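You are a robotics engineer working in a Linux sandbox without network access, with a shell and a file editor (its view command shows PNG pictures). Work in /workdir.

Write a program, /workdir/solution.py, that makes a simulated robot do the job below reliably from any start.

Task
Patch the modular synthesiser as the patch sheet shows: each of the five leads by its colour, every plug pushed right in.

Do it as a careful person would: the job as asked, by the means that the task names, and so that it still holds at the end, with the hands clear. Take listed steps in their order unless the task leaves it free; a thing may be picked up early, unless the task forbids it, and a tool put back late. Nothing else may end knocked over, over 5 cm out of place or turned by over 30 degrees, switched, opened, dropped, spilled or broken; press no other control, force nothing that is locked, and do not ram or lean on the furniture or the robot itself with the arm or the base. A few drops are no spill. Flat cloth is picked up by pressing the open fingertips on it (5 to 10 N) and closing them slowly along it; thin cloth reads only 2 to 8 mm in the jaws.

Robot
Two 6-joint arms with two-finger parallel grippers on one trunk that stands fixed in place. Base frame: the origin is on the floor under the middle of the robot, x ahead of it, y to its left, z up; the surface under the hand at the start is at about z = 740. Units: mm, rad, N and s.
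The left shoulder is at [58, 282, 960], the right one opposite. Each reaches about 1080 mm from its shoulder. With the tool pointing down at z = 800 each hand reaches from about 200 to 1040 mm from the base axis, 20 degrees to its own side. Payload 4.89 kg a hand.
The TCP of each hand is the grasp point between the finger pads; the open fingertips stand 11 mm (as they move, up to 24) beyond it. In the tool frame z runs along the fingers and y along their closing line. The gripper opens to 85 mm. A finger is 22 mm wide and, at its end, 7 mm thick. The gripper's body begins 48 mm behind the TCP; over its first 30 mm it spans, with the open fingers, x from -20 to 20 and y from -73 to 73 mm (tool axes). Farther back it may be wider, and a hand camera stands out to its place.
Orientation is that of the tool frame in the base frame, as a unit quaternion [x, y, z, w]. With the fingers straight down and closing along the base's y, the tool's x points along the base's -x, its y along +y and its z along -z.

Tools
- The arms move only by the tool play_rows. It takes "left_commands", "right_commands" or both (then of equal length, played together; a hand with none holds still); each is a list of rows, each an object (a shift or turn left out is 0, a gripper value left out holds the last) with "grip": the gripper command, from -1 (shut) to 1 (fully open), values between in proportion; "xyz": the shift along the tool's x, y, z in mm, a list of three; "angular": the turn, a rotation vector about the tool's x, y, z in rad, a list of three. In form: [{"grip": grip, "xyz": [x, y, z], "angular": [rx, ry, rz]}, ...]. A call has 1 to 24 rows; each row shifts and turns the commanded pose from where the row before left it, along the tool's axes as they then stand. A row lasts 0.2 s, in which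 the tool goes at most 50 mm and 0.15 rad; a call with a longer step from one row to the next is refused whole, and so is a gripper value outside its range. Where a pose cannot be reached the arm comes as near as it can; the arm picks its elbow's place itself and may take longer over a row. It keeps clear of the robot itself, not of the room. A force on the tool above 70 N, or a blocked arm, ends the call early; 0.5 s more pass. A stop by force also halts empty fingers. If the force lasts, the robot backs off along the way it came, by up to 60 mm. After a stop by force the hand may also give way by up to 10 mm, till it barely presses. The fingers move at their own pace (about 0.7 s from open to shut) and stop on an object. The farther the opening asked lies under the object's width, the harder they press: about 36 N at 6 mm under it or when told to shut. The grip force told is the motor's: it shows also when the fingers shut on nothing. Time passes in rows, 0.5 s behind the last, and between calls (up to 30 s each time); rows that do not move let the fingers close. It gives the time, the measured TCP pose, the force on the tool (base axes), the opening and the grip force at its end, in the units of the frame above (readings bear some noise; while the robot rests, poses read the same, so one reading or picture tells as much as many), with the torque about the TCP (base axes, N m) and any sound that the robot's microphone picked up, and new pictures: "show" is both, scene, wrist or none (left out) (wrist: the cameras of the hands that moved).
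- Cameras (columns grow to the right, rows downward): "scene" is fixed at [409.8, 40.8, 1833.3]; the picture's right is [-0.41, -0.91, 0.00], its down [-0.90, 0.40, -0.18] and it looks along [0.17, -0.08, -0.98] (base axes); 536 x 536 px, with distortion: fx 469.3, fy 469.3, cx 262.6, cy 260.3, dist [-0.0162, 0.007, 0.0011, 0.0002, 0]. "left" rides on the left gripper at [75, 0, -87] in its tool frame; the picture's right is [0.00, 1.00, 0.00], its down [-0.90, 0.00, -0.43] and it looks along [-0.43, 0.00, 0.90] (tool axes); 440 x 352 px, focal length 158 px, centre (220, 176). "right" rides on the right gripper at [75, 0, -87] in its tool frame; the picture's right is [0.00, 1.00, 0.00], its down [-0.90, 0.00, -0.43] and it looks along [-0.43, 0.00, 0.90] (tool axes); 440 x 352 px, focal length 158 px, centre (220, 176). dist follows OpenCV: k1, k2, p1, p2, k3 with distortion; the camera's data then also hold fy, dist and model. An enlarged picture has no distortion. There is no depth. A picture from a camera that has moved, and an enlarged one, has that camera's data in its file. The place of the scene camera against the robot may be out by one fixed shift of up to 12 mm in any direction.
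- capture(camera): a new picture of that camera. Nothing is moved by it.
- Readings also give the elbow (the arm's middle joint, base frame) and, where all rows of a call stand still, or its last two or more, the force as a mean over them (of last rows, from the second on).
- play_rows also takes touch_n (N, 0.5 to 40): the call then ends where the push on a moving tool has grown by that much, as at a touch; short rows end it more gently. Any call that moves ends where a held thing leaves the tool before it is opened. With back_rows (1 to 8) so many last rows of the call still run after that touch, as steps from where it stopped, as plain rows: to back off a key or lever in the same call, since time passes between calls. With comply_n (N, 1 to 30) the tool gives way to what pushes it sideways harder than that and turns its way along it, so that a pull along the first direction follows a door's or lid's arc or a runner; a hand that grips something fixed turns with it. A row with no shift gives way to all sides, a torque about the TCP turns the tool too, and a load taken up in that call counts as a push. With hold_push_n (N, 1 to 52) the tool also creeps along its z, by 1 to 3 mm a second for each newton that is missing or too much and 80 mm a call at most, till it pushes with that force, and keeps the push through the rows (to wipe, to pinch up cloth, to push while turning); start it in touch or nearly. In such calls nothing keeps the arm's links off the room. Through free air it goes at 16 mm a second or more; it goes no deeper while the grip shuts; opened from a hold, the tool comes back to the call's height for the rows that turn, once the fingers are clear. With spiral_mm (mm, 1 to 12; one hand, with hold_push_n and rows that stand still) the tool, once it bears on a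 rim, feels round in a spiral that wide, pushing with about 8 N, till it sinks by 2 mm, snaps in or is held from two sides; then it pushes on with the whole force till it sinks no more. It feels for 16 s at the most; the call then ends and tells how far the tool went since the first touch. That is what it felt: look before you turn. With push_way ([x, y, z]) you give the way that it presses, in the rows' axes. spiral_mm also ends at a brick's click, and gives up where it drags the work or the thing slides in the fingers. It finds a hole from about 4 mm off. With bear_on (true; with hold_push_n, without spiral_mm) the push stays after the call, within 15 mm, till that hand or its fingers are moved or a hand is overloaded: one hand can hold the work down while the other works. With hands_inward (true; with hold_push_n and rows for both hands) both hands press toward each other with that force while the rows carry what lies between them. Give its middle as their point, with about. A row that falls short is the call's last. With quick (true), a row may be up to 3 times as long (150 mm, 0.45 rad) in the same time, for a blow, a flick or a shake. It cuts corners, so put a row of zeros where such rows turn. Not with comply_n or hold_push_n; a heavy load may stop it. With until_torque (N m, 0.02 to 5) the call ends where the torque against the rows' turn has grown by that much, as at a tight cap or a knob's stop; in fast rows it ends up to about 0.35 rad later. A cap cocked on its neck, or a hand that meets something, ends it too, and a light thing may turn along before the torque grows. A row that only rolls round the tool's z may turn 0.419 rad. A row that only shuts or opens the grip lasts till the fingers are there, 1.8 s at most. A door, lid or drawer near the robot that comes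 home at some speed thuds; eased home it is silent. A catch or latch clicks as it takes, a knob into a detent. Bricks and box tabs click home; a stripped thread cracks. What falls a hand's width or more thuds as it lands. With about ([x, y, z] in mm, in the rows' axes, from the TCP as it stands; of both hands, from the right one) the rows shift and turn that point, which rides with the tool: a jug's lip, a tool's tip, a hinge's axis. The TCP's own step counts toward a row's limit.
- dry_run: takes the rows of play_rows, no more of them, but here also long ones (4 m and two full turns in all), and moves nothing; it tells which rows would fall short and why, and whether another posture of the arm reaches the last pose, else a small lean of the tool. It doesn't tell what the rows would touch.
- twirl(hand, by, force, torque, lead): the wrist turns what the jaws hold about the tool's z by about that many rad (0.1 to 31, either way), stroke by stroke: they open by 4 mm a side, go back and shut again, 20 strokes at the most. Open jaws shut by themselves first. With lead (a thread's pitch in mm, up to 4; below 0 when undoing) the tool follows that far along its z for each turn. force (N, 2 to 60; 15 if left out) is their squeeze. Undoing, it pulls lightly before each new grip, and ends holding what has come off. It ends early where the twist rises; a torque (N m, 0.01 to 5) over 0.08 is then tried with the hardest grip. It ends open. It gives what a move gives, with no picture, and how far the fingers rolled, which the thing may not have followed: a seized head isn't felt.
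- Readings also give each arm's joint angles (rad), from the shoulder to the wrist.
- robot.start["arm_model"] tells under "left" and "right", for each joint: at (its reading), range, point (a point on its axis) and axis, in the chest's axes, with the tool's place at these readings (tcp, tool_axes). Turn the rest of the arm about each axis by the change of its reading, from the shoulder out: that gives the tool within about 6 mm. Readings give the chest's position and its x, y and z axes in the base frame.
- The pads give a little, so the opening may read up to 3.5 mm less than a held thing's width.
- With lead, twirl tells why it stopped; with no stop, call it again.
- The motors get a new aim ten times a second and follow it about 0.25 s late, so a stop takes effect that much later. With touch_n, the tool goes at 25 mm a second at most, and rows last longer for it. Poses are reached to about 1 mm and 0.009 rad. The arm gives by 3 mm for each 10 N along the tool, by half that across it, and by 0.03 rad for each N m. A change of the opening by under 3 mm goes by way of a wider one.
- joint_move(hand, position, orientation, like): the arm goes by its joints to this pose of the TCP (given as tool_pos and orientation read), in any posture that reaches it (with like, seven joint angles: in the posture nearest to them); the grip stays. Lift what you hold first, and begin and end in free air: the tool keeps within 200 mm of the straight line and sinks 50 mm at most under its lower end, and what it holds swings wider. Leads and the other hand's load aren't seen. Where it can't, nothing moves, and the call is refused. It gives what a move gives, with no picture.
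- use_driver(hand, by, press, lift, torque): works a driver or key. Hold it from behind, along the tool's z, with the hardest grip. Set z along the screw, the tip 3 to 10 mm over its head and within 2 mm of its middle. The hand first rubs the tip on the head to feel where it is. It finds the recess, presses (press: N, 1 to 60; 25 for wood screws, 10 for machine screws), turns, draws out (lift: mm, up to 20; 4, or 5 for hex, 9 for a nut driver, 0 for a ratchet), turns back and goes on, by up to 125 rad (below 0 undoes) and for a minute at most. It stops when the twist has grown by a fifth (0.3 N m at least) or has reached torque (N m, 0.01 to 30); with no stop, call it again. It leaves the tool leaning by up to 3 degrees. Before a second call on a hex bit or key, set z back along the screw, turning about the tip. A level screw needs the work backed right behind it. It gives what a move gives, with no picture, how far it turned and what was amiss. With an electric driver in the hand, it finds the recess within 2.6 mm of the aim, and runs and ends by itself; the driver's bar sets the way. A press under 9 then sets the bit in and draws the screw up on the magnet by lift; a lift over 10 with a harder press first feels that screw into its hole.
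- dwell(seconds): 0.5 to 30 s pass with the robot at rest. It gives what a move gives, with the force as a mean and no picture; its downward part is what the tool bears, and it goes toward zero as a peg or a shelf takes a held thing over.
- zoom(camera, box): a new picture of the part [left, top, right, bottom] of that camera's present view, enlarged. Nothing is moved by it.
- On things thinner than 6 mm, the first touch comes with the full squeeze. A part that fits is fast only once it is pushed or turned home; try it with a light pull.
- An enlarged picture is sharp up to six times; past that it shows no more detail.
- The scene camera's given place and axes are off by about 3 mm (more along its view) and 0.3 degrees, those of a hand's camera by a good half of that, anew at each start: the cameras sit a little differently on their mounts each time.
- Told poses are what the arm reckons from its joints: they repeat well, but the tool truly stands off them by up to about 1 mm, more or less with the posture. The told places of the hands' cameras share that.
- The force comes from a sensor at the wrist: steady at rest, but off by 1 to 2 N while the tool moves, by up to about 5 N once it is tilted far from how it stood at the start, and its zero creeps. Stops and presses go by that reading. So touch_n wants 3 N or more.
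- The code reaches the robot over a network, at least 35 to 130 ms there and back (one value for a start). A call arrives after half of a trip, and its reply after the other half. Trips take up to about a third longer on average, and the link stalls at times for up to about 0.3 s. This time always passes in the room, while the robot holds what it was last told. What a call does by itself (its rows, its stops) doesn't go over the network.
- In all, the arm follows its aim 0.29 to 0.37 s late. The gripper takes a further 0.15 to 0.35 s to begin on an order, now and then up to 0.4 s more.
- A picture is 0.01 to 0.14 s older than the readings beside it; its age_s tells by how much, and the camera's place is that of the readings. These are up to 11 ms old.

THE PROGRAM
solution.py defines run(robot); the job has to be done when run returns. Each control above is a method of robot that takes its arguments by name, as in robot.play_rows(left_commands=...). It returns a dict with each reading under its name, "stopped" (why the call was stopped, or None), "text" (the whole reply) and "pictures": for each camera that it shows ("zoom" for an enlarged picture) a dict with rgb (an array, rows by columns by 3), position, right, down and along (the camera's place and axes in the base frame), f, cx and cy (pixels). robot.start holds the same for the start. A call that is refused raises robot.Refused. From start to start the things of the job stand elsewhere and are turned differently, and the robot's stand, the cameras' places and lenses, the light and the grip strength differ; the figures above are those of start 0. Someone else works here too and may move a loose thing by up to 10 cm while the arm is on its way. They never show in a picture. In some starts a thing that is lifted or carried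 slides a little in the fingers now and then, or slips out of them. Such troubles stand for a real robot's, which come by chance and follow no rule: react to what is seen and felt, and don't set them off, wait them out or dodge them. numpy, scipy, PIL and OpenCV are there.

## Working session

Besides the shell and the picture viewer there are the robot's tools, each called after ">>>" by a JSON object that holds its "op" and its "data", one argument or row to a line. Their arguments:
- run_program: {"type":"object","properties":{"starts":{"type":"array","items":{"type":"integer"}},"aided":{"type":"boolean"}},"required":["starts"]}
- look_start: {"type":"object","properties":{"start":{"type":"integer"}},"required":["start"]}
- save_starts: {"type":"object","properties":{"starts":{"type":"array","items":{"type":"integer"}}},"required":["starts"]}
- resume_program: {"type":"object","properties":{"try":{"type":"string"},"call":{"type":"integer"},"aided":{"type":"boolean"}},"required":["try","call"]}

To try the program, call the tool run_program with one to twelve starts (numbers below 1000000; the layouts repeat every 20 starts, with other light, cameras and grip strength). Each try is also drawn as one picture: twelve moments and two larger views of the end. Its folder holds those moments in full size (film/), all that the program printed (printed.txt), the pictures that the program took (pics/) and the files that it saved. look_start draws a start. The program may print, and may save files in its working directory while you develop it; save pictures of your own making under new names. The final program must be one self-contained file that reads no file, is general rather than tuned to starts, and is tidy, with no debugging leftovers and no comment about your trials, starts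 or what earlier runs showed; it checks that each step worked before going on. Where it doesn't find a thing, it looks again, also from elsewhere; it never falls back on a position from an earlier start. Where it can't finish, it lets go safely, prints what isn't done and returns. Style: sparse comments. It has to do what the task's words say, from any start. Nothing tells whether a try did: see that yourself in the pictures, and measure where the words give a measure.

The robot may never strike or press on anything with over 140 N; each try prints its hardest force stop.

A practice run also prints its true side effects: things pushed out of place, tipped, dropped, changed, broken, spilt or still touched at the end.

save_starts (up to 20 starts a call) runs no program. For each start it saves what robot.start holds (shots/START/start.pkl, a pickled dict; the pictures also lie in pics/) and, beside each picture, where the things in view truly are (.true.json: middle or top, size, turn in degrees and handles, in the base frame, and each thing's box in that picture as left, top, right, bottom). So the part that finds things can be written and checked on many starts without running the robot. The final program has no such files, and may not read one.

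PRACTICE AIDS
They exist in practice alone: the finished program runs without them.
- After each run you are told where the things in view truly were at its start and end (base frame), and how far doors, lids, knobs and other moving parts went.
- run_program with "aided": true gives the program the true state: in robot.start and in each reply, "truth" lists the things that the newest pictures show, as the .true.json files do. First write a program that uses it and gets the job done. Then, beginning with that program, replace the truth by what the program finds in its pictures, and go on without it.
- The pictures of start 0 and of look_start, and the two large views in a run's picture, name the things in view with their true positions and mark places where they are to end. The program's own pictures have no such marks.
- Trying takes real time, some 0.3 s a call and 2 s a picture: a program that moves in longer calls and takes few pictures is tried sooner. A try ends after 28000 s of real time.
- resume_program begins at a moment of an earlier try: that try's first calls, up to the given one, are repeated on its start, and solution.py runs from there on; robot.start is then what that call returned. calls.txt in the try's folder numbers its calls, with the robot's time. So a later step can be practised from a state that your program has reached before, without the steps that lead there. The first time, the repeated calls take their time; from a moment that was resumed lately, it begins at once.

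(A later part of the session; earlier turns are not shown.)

```bash
cd /workdir && sed -n 420,860p solution.py
```

```text
    white = {jack: grey[row - 2:row + 3, column - 2:column + 3].mean()
             + 2 * grey[row + 9:row + 22, column - 10:column + 11].std(1).mean()
             for jack, (row, column) in enumerate(zip(rows, columns)) if plain[jack]}
    patch["white"] = sorted(sorted(white, key=white.get)[-2:])
    if any(len(jacks) != 2 for jacks in patch.values()):
        raise Trouble("the patch sheet could not be read")
    return patch


# ---------------------------------------------------------------- leads

def colour_strengths(ratio):
    """From colours relative to a grey ground: how much of each lead's colour there is, 0 to 1."""
    r, g, b = np.moveaxis(ratio, -1, 0)
    strengths = [(np.minimum(r, g) - b) / 1.0,
                 (g - np.maximum(r, b)) / 0.4,
                 (b - (r + g) / 2) / 0.7,
                 (r - g - np.maximum(g - b, 0)) / 0.8,
                 (ratio.min(-1) - 1) / 0.7]
    return np.clip(np.stack(strengths, -1), 0, 1).astype(np.float32)


def ground_colour(picture, distance):
    """The picture without the leads."""
    height, width = picture.rgb.shape[:2]
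    shrink = min(distance / picture.f / 2.5, 1)
    small = cv2.resize(picture.rgb, None, fx=shrink, fy=shrink, interpolation=cv2.INTER_AREA)
    padded = np.pad(small.round().astype(np.uint8), ((10, 10), (10, 10), (0, 0)), "reflect")
    return cv2.resize(cv2.medianBlur(padded, 21)[10:-10, 10:-10].astype(np.float32), (width, height))


def plug_outline(view, pitch=0.0):
    """Points and normals of a plug's sides, front, shoulder and boot, as seen along view."""
    along = np.array([np.cos(pitch), 0, np.sin(pitch)])
    side = np.cross(view, along)
    side /= np.linalg.norm(side)
    ahead = np.cross(side, view / np.linalg.norm(view))
    over = np.cross(along, side)
    over *= 1 if over @ ahead >= 0 else -1

    def edge(places):
        points = [x * along + sign * y * side + z * over for x, y, z, _ in places for sign in (1, -1)]
        normals = [sign * np.cos(turn * DEG) * side + np.sin(turn * DEG) * ahead
                   for *_, turn in places for sign in (1, -1)]
        return np.array(points), np.array(normals)

    return [edge([(x, BODY_RADIUS, 0, 0) for x in np.linspace(2 - BODY, -2, 8)]),
            edge([(-0.2, y, np.sqrt(4.8 ** 2 - y ** 2), 80) for y in (2.0, 2.5, 3.0, 3.5)]),
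            edge([(-BODY, y, -np.sqrt(4.8 ** 2 - y ** 2), -70) for y in (4.0, 4.4)]),
            edge([(-BODY - x, 3.5 - 0.075 * x, 0, 0) for x in (6, 8, 10)])]


def outline_contrast(sample, outline, frame, changes, band):
    """For each change (x, y, yaw) of the frame: the step in colour across each part of the outline."""
    cos, sin = np.cos(changes[:, 2:]), np.sin(changes[:, 2:])
    contrasts = []
    for points, normals in outline:
        sides = []
        for x, y, z in ((points - band * normals).T, (points + band * normals).T):
            moved = np.stack([changes[:, :1] + cos * x - sin * y, changes[:, 1:2] + sin * x + cos * y, z + 0 * cos], -1)
            sides.append(np.nan_to_num(sample(frame.out(moved))).mean(1))
        contrasts.append(sides[0] - sides[1])
    return np.array(contrasts).T


def refine_plug(sample, view, plug, sizes, pitches=(0.0,)):
    """Fits a plug's frame to its outline; also gives the contrast of the outline's parts."""
    steps = np.arange(-4, 5)
    for size in sizes:
        changes = grid(steps, steps, steps * 2.5 * DEG).reshape(-1, 3) * size
        changes[:, 1] += changes[:, 2] * BODY / 2
        contrast = np.array([outline_contrast(sample, plug_outline(view @ plug.axes, pitch), plug, changes,
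                                              0.7 + 0.6 * sizes[-1] + 0.5 * size) for pitch in pitches])
        weights = softmax(contrast @ [3, 2, 1, 1] * 30)
        x, y, yaw = weights.sum(0) @ changes
        plug = plug @ Frame.level(x, y, 0, yaw)
    return plug @ Frame.level(0, 0, 0, 0, weights.sum(1) @ pitches), np.tensordot(weights, contrast)


def triangulate(eyes, plugs):
    """A plug's frame in space, from the frames that fit it as each of two eyes sees it."""
    rays = np.array([plug.origin - eye for eye, plug in zip(eyes, plugs)])
    lengths = np.linalg.lstsq(rays.T * [1, -1], eyes[1] - eyes[0], rcond=None)[0]
    along = np.cross(*np.cross(rays, [plug.axes[:, 0] for plug in plugs]))
    x, y, z = along * np.sign(along @ plugs[0].axes[:, 0])
    return Frame.level(*(eyes + lengths[:, None] * rays).mean(0), np.arctan2(y, x), np.arctan2(z, np.hypot(x, y)))


def plug_depth(picture, seat, colour):
    """How far beyond its seat the plug of this colour stands; None if it isn't in the jack."""
    desk = picture.sample(seat.out(grid(np.arange(-55, -35, 2), np.arange(-30, 31, 2), [0])))
    ratio = (picture.rgb + 4) / (np.nanmedian(desk.reshape(-1, 3), 0) + 4)
    strength = colour_strengths(ratio)[..., COLOURS.index(colour)].copy()
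    plug, contrast = refine_plug(lambda points: picture.sample(points, strength), seat.origin - picture.eye.origin,
                                 seat @ Frame.level(-4, 0, 0, 0), [2, 0.7, 0.2])
    depth, aside, _ = seat.into(plug.origin)
    return depth if contrast[[0, 3]].min() > 0.35 and abs(aside) < 3 and depth > 2 - PIN else None


class Plan:
    """Part of the desk as a hand sees it from above, at 1 mm a cell."""

    def __init__(self, arm, panel, solids, low, high):
        self.frame = Frame([*panel.out([*low, 0])[:2], DESK + BODY_RADIUS - 1], panel.axes)
        shape = np.subtract(high, low).astype(int)
        points = self.frame.out(grid(np.arange(shape[0]), np.arange(shape[1]), [0])[:, :, 0])
        eye = arm.pose.out(arm.mount.origin)
        height = eye[2] - DESK
        times = height / arm.lens.f / 0.72
        tile = 2 * arm.lens.centre / times - 3
        pixels = arm.pixel_of(points)
        # The fingers take up the picture from a little under its middle.
        pixels = pixels.reshape(-1, 2).clip(2, arm.lens.centre * [2, 1.11] - 2)
        first, last = pixels.min(0), pixels.max(0)
        middles = [np.linspace(b - size / 2, a + size / 2, int(np.ceil((b - a + 0.1) / size)))
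                   for a, b, size in zip(first, last, tile)]

        layers = np.full((*shape, 8), np.nan, np.float32)
        for middle in grid(*middles).reshape(-1, 2):
            picture = arm.enlarge(middle, times)
            ground = ground_colour(picture, height)
            seen = np.dstack([colour_strengths((picture.rgb + 4) / (ground + 4)), ground])
            layers = np.where(np.isnan(layers), picture.sample(points, seen), layers)

        hidden = np.isnan(layers[..., 0]).astype(np.uint8)
        for solid in solids:
            corners = solid.corners()
            shadow = eye + (corners - eye) * (eye[2] - self.frame.origin[2]) / np.maximum(eye[2] - corners[:, 2:], 20)
            hull = cv2.convexHull(np.rint(self.frame.into(shadow)[:, 1::-1]).astype(np.int32))
            cv2.fillConvexPoly(hidden, hull, 1)
            cv2.polylines(hidden, [hull], True, 1, 9)
        ground = np.log(np.nan_to_num(layers[..., 5:]) + 4)
        hue = ground[..., 0] - ground[..., 2]
        off_desk = (hidden == 0) & (np.abs(hue - np.median(hue[hidden == 0])) > 0.38)
        labels, _ = ndimage.label((hidden == 0) & ~ndimage.binary_dilation(off_desk, iterations=5))
        hidden = labels != np.bincount(labels[labels > 0], minlength=2)[1:].argmax() + 1
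        self.strength = np.where(hidden[..., None], 0, layers[..., :5])
        self.hidden = hidden
        self.taken = (hidden | (ndimage.gaussian_filter(self.strength.max(2), 0.7) > 0.4)).astype(np.float32)

    def sample(self, image, points, outside=0.0):
        cells = np.moveaxis(self.frame.into(points)[..., :2], -1, 0)
        return ndimage.map_coordinates(image, cells, order=1, cval=outside)

    def lead(self, colour):
        """The cells that show this lead, and in how many pieces other leads cut it."""
        labels, _ = ndimage.label(self.strength[..., COLOURS.index(colour)] > 0.4, np.ones((3, 3)))
        sizes = [np.hypot(rows.stop - rows.start, columns.stop - columns.start)
                 for rows, columns in ndimage.find_objects(labels)]
        pieces = 1 + np.flatnonzero(np.array(sizes) > 36)
        return np.isin(labels, pieces), len(pieces)

    def middle(self, colour):
        return self.frame.out([*np.argwhere(self.lead(colour)[0]).mean(0), 0])

    def part_at(self, colour, solid):
        """The cells of a lead that lie a short way along it from where it meets the solid."""
        cells, _ = self.lead(colour)
        distance = np.zeros(cells.shape)
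        distance[cells] = solid.distance(self.frame.out(np.pad(np.argwhere(cells), ((0, 0), (0, 1)))))
        part = ndimage.binary_dilation(cells & (distance < 10), np.ones((3, 3)), iterations=130, mask=cells)
        return np.float32(part & (distance[part] > 30).any())

    def plugs(self, colour):
        strength = self.strength[..., COLOURS.index(colour)]
        cells = np.argwhere(ndimage.distance_transform_edt(self.lead(colour)[0]) > 3.9)
        yaws = np.tile(np.arange(0, 360, 6) * DEG, len(cells))
        middles = np.repeat(cells, 60, 0)
        changes = np.c_[middles + np.c_[np.cos(yaws), np.sin(yaws)] * BODY / 2, yaws]

        def sample(points):
            return self.sample(strength, points)

        contrast = outline_contrast(sample, plug_outline(-UP), self.frame, changes, 2.0)
        scores = np.where((contrast > [0.45, 0.3, 0.35, 0.6]).all(1), contrast @ [3, 2, 1, 1] / 7, 0)
        found = []
        while len(found) < 2 and scores.max(initial=0) > 0.62:
            best = scores.argmax()
            plug = self.frame @ Frame.level(*changes[best, :2], 1, changes[best, 2])
            found.append(refine_plug(sample, -UP, plug, [0.4])[0])
            x, y, _ = plug.into(self.frame.out(np.pad(middles, ((0, 0), (0, 1))))).T
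            scores[(np.abs(x + BODY / 2) < BODY) & (np.abs(y) < BODY_RADIUS + 1)] = 0
        return found

    def strands(self, colour):
        """Frames along the lead's cable, x along it."""
        cells, _ = self.lead(colour)
        strength = self.strength[..., COLOURS.index(colour)]
        xx, xy, yy = (ndimage.gaussian_filter(strength, 2.5, order=order) for order in ((2, 0), (1, 1), (0, 2)))
        thick = ndimage.binary_dilation(ndimage.distance_transform_edt(cells) > 3.9, iterations=14)
        ridge = np.where(cells & ~thick, -xx - yy, 0)
        found = []
        while ridge.max() > 0.04:
            x, y = np.unravel_index(ridge.argmax(), ridge.shape)
            yaw = np.arctan2(2 * xy[x, y], xx[x, y] - yy[x, y]) / 2
            found.append(self.frame @ Frame.level(x, y, 0, yaw))
            ridge[max(x - 5, 0):x + 6, max(y - 5, 0):y + 6] = 0
        return found

    def finger_room(self, spot, radius):
        """How far to both sides of a gripping spot the desk is bare."""
        offsets = np.arange(radius + 3.5, 30.0)
        length = min(1.6 * radius / np.tan(LEAN + spot.pitch), 22)
        cells = grid(np.arange(-2 - radius, 2 + length), offsets, [0])[:, :, 0]
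        taken = sum(self.sample(self.taken, spot.out(cells * [1, sign, 1]), 1.0).sum(0) for sign in (1, -1))
        return offsets[taken > 1].min(initial=offsets[-1])

    def free_radius(self, colour):
        """For each cell, the distance to anything but this lead."""
        own = ndimage.binary_dilation(self.strength[..., COLOURS.index(colour)] > 0.25, iterations=3)
        return ndimage.distance_transform_edt(~self.hidden & ((self.taken == 0) | own))


class Solid:
    """A block on the desk whose front may lean back."""

    def __init__(self, frame, front, back, width, height, lean=0.0):
        self.frame, self.front, self.back = frame, front, back
        self.width, self.height, self.lean = width, height, lean

    def corners(self):
        top = self.front + self.height * np.tan(self.lean)
        profile = [(self.front, 0), (self.back, 0), (top, self.height), (self.back, self.height)]
        return self.frame.out([(x, side * self.width / 2, z) for x, z in profile for side in (1, -1)])

    def distance(self, points):
        x, y, z = self.frame.into(points).T
        before = (self.front - x) * np.cos(self.lean) + z * np.sin(self.lean)
        gaps = [np.maximum(before, x - self.back), np.abs(y) - self.width / 2, z - self.height]
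        return np.linalg.norm(np.maximum(gaps, 0), axis=0)


# ---------------------------------------------------------------- the job

def tool_for(spot):
    """The pose that grips at this spot, with the fingertips on the desk."""
    return Frame([*spot.origin[:2], DESK], spot.axes) @ tool_at(-FINGERTIP, 0)


def grip_spot(plug):
    return plug @ Frame.level(GRIP_SPOT, 0, -BODY_RADIUS, 0)


class Job:
    def __init__(self, robot):
        self.arm, self.idle = Arm(robot, "left"), Arm(robot, "right")
        self.panel = self.sheet = None
        self.patch = {}
        self.entered, self.seated = set(), set()
        self.inspected = self.unsure = self.panel_moved = False
        self.refuge = None  # where what the hand holds can be put down
        self.laid = {}
        self.cleared = self.failed = None
        self.proud = {}
        self.tried, self.pushed_again = [], []
        self.setbacks = dict.fromkeys(COLOURS, 0)
        self.troubles = 0
        plug = Frame.level(0, 0, DESK + BODY_RADIUS, 0)
        self.grip = plug.inverse() @ tool_for(grip_spot(plug))

    @property
    def solids(self):
        """The synthesiser, its sheet, and the room left for the mixer's sheet and for the floor lamp."""
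        left, right = (Frame(self.panel.origin + [0, y, 0], np.eye(3)) for y in (720, -765))
        return [Solid(self.panel, -14, CASE_DEPTH, CASE_WIDTH, CASE_HEIGHT),
                Solid(self.sheet, 0, 195, SHEET_WIDTH, 265, SHEET_LEAN),
                Solid(left, 100, 400, 400, 265), Solid(right, -20, 120, 100, 440)]

    def facing(self, x, y, z, lean=LEAN):
        """A pose of the tool, given in the panel's frame."""
        return tool_at(self.panel.out([x, y, z]), self.panel.yaw, lean)

    def at_jack(self, jack, back, aside=0.0, up=0.0):
        """The pose of the tool with its plug that far from being seated."""
        return self.panel @ Frame.level(*(JACKS[jack] + [-back, aside, up]), 0) @ self.grip

    def travel(self, goal, lowest=0, **options):
        """Goes to a pose, over the top where the straight way isn't free."""
        arm = self.arm
        if arm.clearance(goal, self.solids) < 0:
            raise Trouble("there is no room for the hand")
        for height in (lowest, 140, 240, 340):
            ends = [arm.drawn_in(end.raised_to(height)) for end in (arm.pose, goal)]
            if all(arm.clearance(pose, self.solids) > 12 for pose in arm.steps(*ends, 30)):
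                break
        arm.move(*ends, goal, **options)

    def swap_arms(self):
        self.travel(self.arm.ready)
        self.arm.move(self.arm.rest)
        self.arm, self.idle = self.idle, self.arm
        self.arm.move(self.arm.ready)

    @contextmanager
    def touch_case(self, *path):
        """The idle hand follows the path, feeling for the case on its last leg, and goes back afterwards."""
        helper, back = self.idle, []
        try:
            for pose in path[:-1]:
                helper.move(pose, gap=0)
                back.insert(0, pose)
            if helper.feel(path[-1], step=2.5, touch_n=4):
                self.panel_moved = True
                raise Trouble("the synthesiser has been moved")
            yield helper
        finally:
            helper.move(*back, helper.rest)

    # ------------------------------------------------------------ looking

    def find_panel(self):
        arm = self.arm
        for x, y, z in ((430, 40, 330), (360, 140 * arm.side, 400), (480, -60 * arm.side, 340)):
            arm.move(arm.pose.raised_to(300), tool_at([x, y, DESK + z], 0), gap=85, settle=1)
            picture = arm.look_at([x + 230, y, DESK + 70], 1.3)
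            panel, match = find_pattern(picture, picture.lightness, panel_pattern(), np.arange(450, 900, 10),
                                        np.arange(-280, 360, 8), np.arange(-28, 29, 4) * DEG)
            if match < 0.7:
                continue
            views = []
            for y in (90, -90):
                arm.move(tool_at(panel.out([-110, y, 180]), panel.yaw), settle=1)
                picture = arm.look_at(panel.out([0, y, JACK_HEIGHT]), 3)
                views.append((picture, find_holes(picture, panel, set(range(12)) - self.seated, 10)))
            if sum(len(holes) for _, holes in views) >= 2:
                self.panel = fit_panel(views, panel, [5, 5, 1, DEG])
                self.panel_moved = False
                return
        raise Trouble("the synthesiser was not found")

    def read_sheet(self):
        arm = self.arm
        for x, y, z in ((-30, 0, 400), (-60, 90, 430), (-60, -90, 430), (-130, 0, 460)):
            arm.move(self.facing(x, y, z, 40 * DEG), settle=1)
            picture = arm.look_at(self.panel.out([250, y, 190]), 1.4)
            near = self.panel.out([110, 0, 0])
            sheet, match = find_pattern(picture, np.log(picture.rgb[..., 2] + 8), sheet_pattern(),
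                                        near[0] + np.arange(-40, 240, 8), near[1] + np.arange(-280, 280, 8),
                                        np.arange(-24, 25, 4) * DEG)
            if match < 0.55:
                continue
            picture = arm.look_at(sheet.out(on_sheet(SHEET_WIDTH / 2, 85)), 2.0)
            try:
                self.patch, self.sheet = read_patch(picture, sheet), sheet
                return
            except Trouble:
                continue
        raise Trouble("the patch sheet could not be read")

    def survey(self, far=False):
        """A plan of the desk's middle and the working arm's near or far side; from elsewhere after a setback."""
        arm = self.arm
        x, y = ((-35, 240), (0, 260), (-60, 200))[self.troubles % 3]
        self.travel(arm.drawn_in(self.facing(x, (y - 380 * far) * arm.side, 480, 0)), gap=85, settle=1)
        sides = np.sort(np.array([-450, 200] if far else [-230, 560]) * arm.side)
        return Plan(arm, self.panel, self.solids, (-400, sides[0]), (310, sides[1]))

    def survey_round(self, place):
        x, y, _ = self.panel.into(place)
        self.travel(self.arm.drawn_in(self.facing(x + 50, y, 280, 0)), gap=85, settle=1)
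        return Plan(self.arm, self.panel, self.solids, (x - 110, y - 150), (x + 130, y + 150))

    def inspect(self):
        """Looks which jacks have their plug; gives those whose plug stands out, and how far."""
        arm = self.arm
        colours = {jack: colour for colour, jacks in self.patch.items() for jack in jacks}
        depths = {}
        for aside, half in product((0, 70, -70), np.array_split(sorted(colours), 2)):
            jacks = [jack for jack in half.tolist() if not aside or jack in self.entered - set(depths)]
            if not jacks:
                continue
            y = JACKS[jacks, 1].mean()
            self.travel(arm.drawn_in(self.facing(-30, y + aside, 190, 10 * DEG)), gap=85, settle=1)
            picture = arm.look_at(self.panel.out([-20, y, JACK_HEIGHT]), 3)
            for jack in jacks:
                depth = plug_depth(picture, self.panel @ Frame.level(*JACKS[jack], 0), colours[jack])
                if depth is not None:
                    depths[jack] = depth
        self.seated = set(depths)
        homes = {jack: max(np.median([depths[other] for other in depths if abs(other - jack) <= 2]), -1.8)
                 for jack in depths}
        return {jack: homes[jack] - depth for jack, depth in depths.items() if homes[jack] - depth > 0.8}

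    # ------------------------------------------------------------ picking up

    def holds(self, arm, plan, spots, radius):
        """Those spots that the arm can grip, as (merit, spot)."""
        options = []
        for spot in spots:
            tool = tool_for(spot)
            room = plan.finger_room(spot, radius)
            clearance = arm.clearance(tool, self.solids)
            tries = sum(np.hypot(*(spot.origin - place)[:2]) < 12 for place in self.tried)
            if room > radius + 11 and clearance > 6 and tries < 2 and arm.reaches(tool.shifted(UP * 50)):
                merit = room / 15 + min(clearance, 40) / 25 - abs(arm.wrist_turn(tool)) / 3 - 3 * tries
                options.append((merit, spot))
        return options

    def viewpoints(self, arm, spot):
        """Two free poses side by side from which the hand sees a spot; None if there are none."""
        above = tool_for(spot).shifted(UP * 70)
        options = []
        for middle in (0, 55, -55, 70, -70):
            poses = [above @ Frame.level(0, middle + aside, 0, 0) for aside in (55, 0, -55)]
            clearance = min(arm.clearance(pose, self.solids) for pose in poses)
            if clearance > 6 and all(map(arm.reaches, poses)):
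                options.append((min(clearance, 15), poses[::2]))
        return best_of(options)[1] if options else None

    def plug_holds(self, arm, plan, colour):
        spots = [spot for spot in map(grip_spot, plan.plugs(colour)) if self.viewpoints(arm, spot)]
        return self.holds(arm, plan, spots, BODY_RADIUS)

    def caught(self, arm, plan, colour):
        """The part of a lead next to where it runs under the case at the arm's end."""
        end = self.panel @ Frame.level(0, (CASE_WIDTH / 2 - 20) * arm.side, 0, 0)
        return plan.part_at(colour, Solid(end, -14, CASE_DEPTH, 40, CASE_HEIGHT))

    def cable_holds(self, arm, plan, colour):
        strands = plan.strands(colour)
        spots = [strand @ Frame.level(0, 0, 0, turn, pitch)
                 for strand in strands for turn in (0, np.pi) for pitch in (0, -22 * DEG) if len(strands) > 10]
        caught = self.caught(arm, plan, colour)
        return [(merit + spot.pitch - 2 * plan.sample(caught, spot.origin[None])[0], spot)
                for merit, spot in self.holds(arm, plan, spots, CABLE_RADIUS)]

    def close_on(self, radius):
        self.arm.set_gap(0)
        self.check_held(radius)

    def check_held(self, radius=BODY_RADIUS):
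        if abs(self.arm.gap - 2 * radius) > (2.5 if radius == BODY_RADIUS else 3.6):
            raise Trouble(f"the grip is lost, the fingers stand at {self.arm.gap} mm")

    def pick_up(self, spot, radius, rise=0.0):
        """Feels for the desk and grips that much above it."""
        arm = self.arm
        tool = tool_for(spot)
        arm.move(tool.shifted(UP * 62), tool.shifted(UP * 22), gap=2 * radius + 7)
        if arm.feel(tool.shifted(UP * 6), step=5.5, touch_n=6):
            arm.feel(tool.shifted(UP * -6), step=1.5, touch_n=4)
```

```bash
cd /workdir && sed -n 860,1280p solution.py
```

```text
            arm.feel(tool.shifted(UP * -6), step=1.5, touch_n=4)
        if arm.pose.origin[2] - tool.origin[2] > 2.4:
            arm.move(arm.pose.shifted(UP * 70))
            raise Trouble("something lies under the fingers")
        if rise > 1.2:
            arm.move(arm.pose.shifted(UP * rise))
        self.refuge = tool
        self.close_on(radius)
        self.tried.pop()

    def sight_plug(self, colour, spot):
        """Measures a plug on the desk in two close views."""
        arm = self.arm
        plug = spot @ Frame.level(-GRIP_SPOT, 0, BODY_RADIUS, 0)
        eyes, plugs = [], []
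        for pose, go in zip(self.viewpoints(arm, spot), (self.travel, arm.move)):
            go(pose, gap=26, settle=1)
            picture = arm.look_at(spot.origin, 4.5)
            view = plug.out([-BODY / 2, 0, 0]) - picture.eye.origin
            tint = np.log(picture.rgb + 12) @ TINTS[colour]
            plug, contrast = refine_plug(partial(picture.sample, image=tint), view, Frame.level(*plug.origin, plug.yaw),
                                         [2, 0.7, 0.25], np.arange(-32, 13, 4) * DEG)
            if contrast.min() < 0.25:
                raise Trouble(f"the {colour} plug is not where it was seen")
            eyes.append(picture.eye.origin)
            plugs.append(plug)
        return triangulate(np.array(eyes), plugs)

    def take_plug(self, colour, spot):
        self.tried.append(spot.origin)
        plug = self.sight_plug(colour, spot)
        if not (-28 * DEG < plug.pitch < 15 * DEG and DESK < plug.origin[2] < DESK + 18
                and self.arm.clearance(tool_for(grip_spot(plug)), self.solids) > 0):
            raise Trouble(f"the {colour} plug cannot be gripped as it lies")
        self.pick_up(grip_spot(plug), BODY_RADIUS, GRIP_SPOT * np.sin(plug.pitch))

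    def take_cable(self, spot):
        self.tried.append(spot.origin)
        self.travel(tool_for(spot).shifted(UP * 70), gap=20)
        self.pick_up(spot, CABLE_RADIUS)

    def take_seated(self, jack, back=0.0):
        """Grips the plug that is in this jack."""
        arm = self.arm
        tool = self.at_jack(jack, back)
        self.travel(tool @ Frame.level(0, 0, -70, 0), gap=2 * BODY_RADIUS + 8)
        arm.move(tool @ Frame.level(0, 0, -20, 0), step=25)
        if not arm.feel(tool, step=4, touch_n=6):
            self.let_go()
            raise Trouble("something is in the fingers' way")
        arm.set_gap(0)

    def let_go(self):
        arm = self.arm
        self.refuge = None
        arm.set_gap(min(arm.gap + 8, 85))
        ways = arm.pose @ Frame.level(0, 0, -70, 0), arm.pose.shifted(UP * 70)
        arm.move(max(ways, key=lambda pose: min(arm.clearance(pose, self.solids), 6)), step=24)

    def choose_refuge(self, near):
        y = self.panel.into(near.origin)[1]
        poses = [self.facing(x, part * y, -FINGERTIP[2]) for part in (1, 0.5, 0) for x in (-250, -200)]
        self.refuge = max(poses, key=self.arm.reaches)

    def put_down(self):
        """Sets what the hand holds back on the desk."""
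        arm = self.arm
        if self.refuge is None:
            return
        try:
            offset = arm.pose.origin - self.refuge.origin
            if arm.gap > 0.8 and np.linalg.norm(offset) > 10:
                self.travel(self.refuge.shifted(UP * min(offset[2], 70)), step=28)
                arm.feel(self.refuge.shifted(UP * 3), step=5, touch_n=6)
        finally:
            self.let_go()

    # ------------------------------------------------------------ laying leads out

    def free_lead(self):
        """Draws the held lead out from under the case while the other hand tilts that back."""
        arm, inward = self.arm, self.panel.axes[:, 0]
        path = [arm.pose.shifted(UP * 14)]
        for _ in range(10):
            poses = [arm.drawn_in(path[-1].shifted(28 * heading(self.panel.yaw + turn * DEG * arm.side)))
                     for turn in (110, 145, 180)]
            path.append(max(poses, key=lambda pose: min(arm.clearance(pose, self.solids),
                                                        420 - abs(self.panel.into(pose.origin)[1]), 6)))
        before = self.facing(-45, -MODULE * arm.side, CASE_HEIGHT - 4, 50 * DEG)
        edge = self.panel @ Frame.level(CASE_DEPTH, 0, 0, 0)
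        with self.touch_case(self.idle.ready, before.shifted(UP * 60 - inward * 80), before,
                             before.shifted(inward * 28)) as helper:
            arc = [edge @ Frame.level(0, 0, 0, 0, -tilt * DEG) @ edge.inverse() @ helper.pose for tilt in range(14)]
            helper.move(*arc)
            free = arm.feel(*path, touch_n=6)
            self.refuge = arm.pose.shifted(UP * -14)
            helper.move(*arc[::-1])
        if not free:
            raise Trouble("the lead is still caught")

    def hoist(self):
        """Lifts the held lead until it hangs free, stopping if it snags."""
        arm = self.arm
        x, y, _ = self.panel.into(arm.pose.origin)
        top, middle = self.facing(min(x - 60, -40), np.clip(y, -270, 270), 450), self.facing(-160, 60 * arm.side, 450)
        top = max([top, *arm.steps(top, middle, 30)], key=arm.reaches)
        rising = [arm.drawn_in(arm.pose.raised_to(height)) for height in (85, 220)]
        if not arm.feel(*rising, top.shifted(UP * -130), top, step=30, touch_n=7):
            raise Trouble("the lead snagged or slipped as it was lifted")

    def lay_out(self, plan, colour, jack, other):
        """Lays the free plug of the held lead on bare desk, within the lead's length of the jack."""
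        arm = self.arm
        free = plan.free_radius(colour)
        options = []
        for x, aside in grid(np.arange(-300, -180, 20), np.arange(-260, 261, 20)).reshape(-1, 2):
            way, y = np.sign(aside), JACKS[jack, 1] + aside
            top = self.facing(x + HANG_BEHIND, y, 450)
            low = self.facing(x + HANG_BEHIND, y - way * 200, HANG_BELOW - 190)
            if abs(aside) >= 140 and np.hypot(x, aside) < 350 and arm.reaches(top) and arm.reaches(low):
                place = self.panel.out([x + 15, y - way * 55, 0])
                merit = (min(plan.sample(free, place[None])[0], 85) + 25 * (way == np.sign(jack - other))
                         - abs(x + 250) / 8 - abs(abs(aside) - 220) / 8)
                options.append((merit, place, top, low))
        if not options:
            raise Trouble(f"no place for the {colour} lead is in reach")
        _, self.laid[colour], top, low = best_of(options)
        self.check_held()
        arm.move(top, step=30, settle=2)
        self.choose_refuge(low)
        arm.move(top.shifted(UP * (HANG_BELOW - 450)), low, step=22)
        self.check_held()

    def lay_clear(self, plan, colour):
        """Lays a lead that is held by its cable out in the open."""
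        arm = self.arm
        free = plan.free_radius(colour)
        options = []
        for x, y in grid(np.arange(-320, -140, 20), np.arange(60, 340, 20) * arm.side).reshape(-1, 2):
            top, low = self.facing(x, y, 450), self.facing(x, y - 340 * arm.side, 36)
            if arm.reaches(top) and arm.reaches(low):
                room = plan.sample(free, np.linspace(top.origin, low.origin, 12))
                options.append((room.clip(0, 100).mean() - abs(x + 240) / 20, top, low))
        if not options:
            raise Trouble(f"no place for the {colour} lead is in reach")
        _, top, low = best_of(options)
        self.check_held(CABLE_RADIUS)
        arm.move(top, step=30, settle=2)
        arm.move(top.shifted(UP * -80), low, step=28)
        self.let_go()

    # ------------------------------------------------------------ plugging in

    def approach(self, jack):
        """Brings the held plug before the panel, and makes sure that the panel is still there."""
        arm = self.arm
        self.travel(self.at_jack(jack, 88, 0, 112), lowest=100, step=28, settle=1)
        self.check_held()
        picture = arm.look_at(self.panel.out([0, 0, JACK_HEIGHT]), 1.2)
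        place = np.array([[*self.panel.origin[:2], self.panel.yaw]])
        match = pattern_match(picture, picture.lightness, panel_pattern(80), place)[0]
        if match < 0.45:
            self.panel_moved = True
            raise Trouble("the synthesiser has been moved")

    def sight_jack(self, jack):
        """Measures the jack from close by, looking past the held lead."""
        arm = self.arm
        for aside in (15, -15, 0):
            arm.move(self.at_jack(jack, 45, aside, 58), step=25, settle=1)
            self.check_held()
            picture = arm.look_at(self.panel.out(JACKS[jack]), 2.5)
            holes = find_holes(picture, self.panel, set(range(12)) - self.seated, 7)
            if jack in holes:
                self.panel = fit_panel([(picture, holes)], self.panel, [2, 2, 0.3, 0.3 * DEG])
                return
        self.panel_moved = True
        raise Trouble(f"jack {jack + 1} was not seen")

    def push(self, depth):
        """Pushes the plug on by that much and, if it snaps in, right to its seat; tells whether it did."""
        arm, inward = self.arm, self.panel.axes[:, 0]
        self.check_held()
        arm.move(arm.pose.shifted(inward * depth), step=4.5)
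        snapped = "snap" in arm.heard
        if snapped:
            arm.move(arm.pose.shifted(inward * SNAP))
        arm.move(arm.pose.shifted(inward * (-3 if snapped else -2)))
        return snapped

    def push_held(self, *depths):
        """Pushes while the other hand holds the case down."""
        side = self.idle.side
        y = np.clip(self.panel.into(self.arm.pose.origin)[1] + 200 * side, -165, 165)
        path = [tool_at(self.panel.out([x, y + aside * side, CASE_HEIGHT + z]), self.panel.yaw - 60 * DEG * side)
                for x, aside, z in ((0, 100, 130), (60, 0, 45), (60, 0, 18))]
        with suppress(Trouble), self.touch_case(*path) as helper:
            helper.move(helper.pose.shifted(UP * -9), step=4)
            return any(self.push(depth) for depth in depths)
        return False

    def push_home(self):
        """Pushes gently at first, since the case stands loose."""
        return self.push(4.5 if "snap" in self.arm.heard else 8.5) or self.push(4.5) or self.push_held(4.5, 4.5)

    def way_to_seat(self):
        return -self.panel.into((self.arm.pose @ self.grip.inverse()).origin)[0]

    def insert(self, jack):
        """Feels the plug into the jack; tells whether it has snapped in."""
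        arm = self.arm
        arm.heard = ""
        self.entered.add(jack)
        try:
            arm.feel(self.at_jack(jack, -3), step=2, touch_n=7)
            if self.way_to_seat() > PIN / 2:
                self.check_held()
                arm.press(self.panel.axes[:, 0], 10, spiral_mm=5)
            # Past the seat without a snap, the plug has given way and the fingers are at the panel.
            return ("snap" in arm.heard or 0 < self.way_to_seat() < PIN - 4) and self.push_home()
        except Trouble:
            self.let_go()
            raise

    def plug_in(self, jack):
        arm = self.arm
        self.approach(jack)
        for _ in range(2):
            self.sight_jack(jack)
            arm.move(self.at_jack(jack, PIN + 9, 0, 8), self.at_jack(jack, PIN + 6), step=20, settle=1)
            if self.insert(jack):
                self.let_go()
                if "pop" in arm.heard:
                    raise Trouble("the plug came out again")
                self.seated.add(jack)
                return
            arm.move(arm.pose.shifted(self.panel.axes[:, 0] * -(PIN + 8)), step=6)
        arm.move(self.at_jack(jack, 60, 0, 60), step=25)
        raise Trouble(f"the plug did not snap into jack {jack + 1}")

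    def unplug(self, jack):
        self.take_seated(jack)
        self.choose_refuge(self.arm.pose)
        self.arm.move(self.at_jack(jack, PIN + 16), step=5)
        self.check_held()
        self.seated.discard(jack)
        self.arm.move(self.at_jack(jack, 60, 0, 60), step=25)

    # ------------------------------------------------------------ the steps

    def reaches_jack(self, arm, jack):
        return arm.reaches(self.at_jack(jack, -5)) and arm.reaches(self.at_jack(jack, 88, 0, 112))

    def use_arm_for(self, jack):
        if not self.reaches_jack(self.arm, jack):
            self.swap_arms()

    def choose_lead(self, colours):
        """The lead that is easiest to get: its colour, the plan, the arm, whether by a plug, and the spot."""
        for far in (False, False, True, True):
            plan, options = self.survey(far), []
            seen = [colour for colour in colours if plan.lead(colour)[1] and (
                far or colour == self.cleared or self.panel.into(plan.middle(colour))[1] * self.arm.side > -65)]
            for colour, (arm, other) in product(seen, permutations((self.arm, self.idle))):
                across = max(-JACKS[self.patch[colour], 1].mean() * arm.side, 0)
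                burden = (3 * (plan.lead(colour)[1] - 1) + self.setbacks[colour] / 2 + across / 50 + (arm is self.idle)
                          + 3 * ((colour, arm) == self.failed) - 4 * (colour == self.cleared)
                          + 6 * self.caught(other, plan, colour).any())
                options += [(merit + 5 * by_plug - burden, colour, plan, arm, by_plug, spot)
                            for by_plug, holds in ((True, self.plug_holds), (False, self.cable_holds))
                            for merit, spot in holds(arm, plan, colour)]
            if options:
                return best_of(options)[1:]
            self.swap_arms()
        self.setbacks[min(colours, key=self.setbacks.get)] += 4
        raise Trouble("no lead that can be taken was seen")

    def begin_lead(self, colour, plan, arm, by_plug, spot):
        """Plugs in one end; a lead that can only be taken by its cable is laid out in the open instead."""
        if arm is self.idle:
            self.swap_arms()
        if by_plug:
            self.take_plug(colour, spot)
        else:
            self.take_cable(spot)
        if self.caught(arm, plan, colour).any():
            self.free_lead()
        self.hoist()
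        if by_plug:
            jacks = sorted(self.patch[colour], key=lambda jack: (not self.reaches_jack(arm, jack), -jack * arm.side))
            self.lay_out(plan, colour, *jacks)
            self.plug_in(jacks[0])
        else:
            self.lay_clear(plan, colour)
            self.setbacks[colour] += 1
            self.cleared = colour

    def finish_lead(self, colour):
        """Plugs in the free end; where that cannot be taken, lays the lead out anew by its other end."""
        jack, first = sorted(self.patch[colour], key=self.seated.__contains__)
        self.use_arm_for(jack)
        for close in (True, False)[colour not in self.laid:]:
            plan = self.survey_round(self.laid[colour]) if close else self.survey()
            for arm in (self.arm, self.idle):
                holds = self.plug_holds(arm, plan, colour)
                if holds and self.reaches_jack(arm, jack):
                    if arm is self.idle:
                        self.swap_arms()
                    self.take_plug(colour, best_of(holds)[1])
                    self.plug_in(jack)
                    return
        if not self.reaches_jack(self.arm, first):
            self.swap_arms()
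            plan = self.survey()
        self.inspect()
        if first in self.seated and jack not in self.seated:
            self.setbacks[colour] += 1
            self.unplug(first)
            self.hoist()
            self.lay_out(plan, colour, first, jack)
            self.plug_in(first)

    def check_plugs(self):
        """Looks at all plugs, and pushes in those that stand out."""
        self.proud, self.unsure = self.inspect(), False
        jacks = [jack for jack in self.proud if self.pushed_again.count(jack) < 3]
        self.pushed_again += jacks
        self.inspected = not jacks
        for jack in jacks:
            self.use_arm_for(jack)
            self.take_seated(jack, self.proud[jack])
            self.arm.heard = ""
            try:
                if self.proud[jack] > SNAP + 0.7:
                    self.push_home()
                else:
                    self.push_held(self.proud[jack] + 5.5)
            finally:
                self.let_go()

    def open_colours(self):
        return [colour for colour in COLOURS if not self.seated.issuperset(self.patch.get(colour, [None]))]

    def step(self):
        """Does the next thing; False when nothing is left that could be done."""
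        if self.panel_moved:
            self.find_panel()
        if self.unsure:
            self.check_plugs()
        colours = ([colour for colour in self.open_colours() if self.setbacks[colour] < 8]
                   or [colour for colour in self.open_colours() if self.setbacks[colour] < 13])
        if not colours:
            if self.inspected:
                return False
            self.check_plugs()
            return True
        self.inspected = False
        begun = [colour for colour in colours if self.seated & set(self.patch[colour])]
        colour, *hold = begun[:1] or self.choose_lead(colours)
        try:
            if begun:
                self.finish_lead(colour)
            else:
                self.begin_lead(colour, *hold)
        except Trouble:
            self.setbacks[colour] += 1
            self.failed = colour, self.arm
            raise
        return True

    def retreat(self):
        with suppress(Trouble):
            self.put_down()
        with suppress(Trouble):
            (self.travel if self.sheet else self.arm.move)(self.arm.ready)

    def work(self):
        for arm in (self.idle, self.arm):
            arm.calibrate()
        self.idle.move(self.idle.ready, self.idle.rest)
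        self.find_panel()
        self.read_sheet()
        for _ in range(45):
            try:
                if not self.step():
                    break
            except Trouble as trouble:
                self.troubles += 1
                self.unsure = bool(self.entered)
                if self.arm.knocks + self.idle.knocks > 2 or self.troubles > 20:
                    raise
                print(f"Trying again: {trouble}.")
                self.retreat()

    def withdraw(self):
        self.retreat()
        self.arm.move(self.arm.rest)


def best_of(options):
    return max(options, key=lambda option: option[0])


def run(robot):
    job = Job(robot)
    for part in (job.work, job.withdraw):
        try:
            part()
        except (Trouble, robot.Refused) as trouble:
            print(f"Stopped: {trouble}.")
    if job.open_colours():
        print(f"Not patched: {', '.join(job.open_colours())}.")
    elif job.proud or not job.inspected:
        print("Not every plug was seen to be right in.")
    else:
        print("All five leads are patched.")
```

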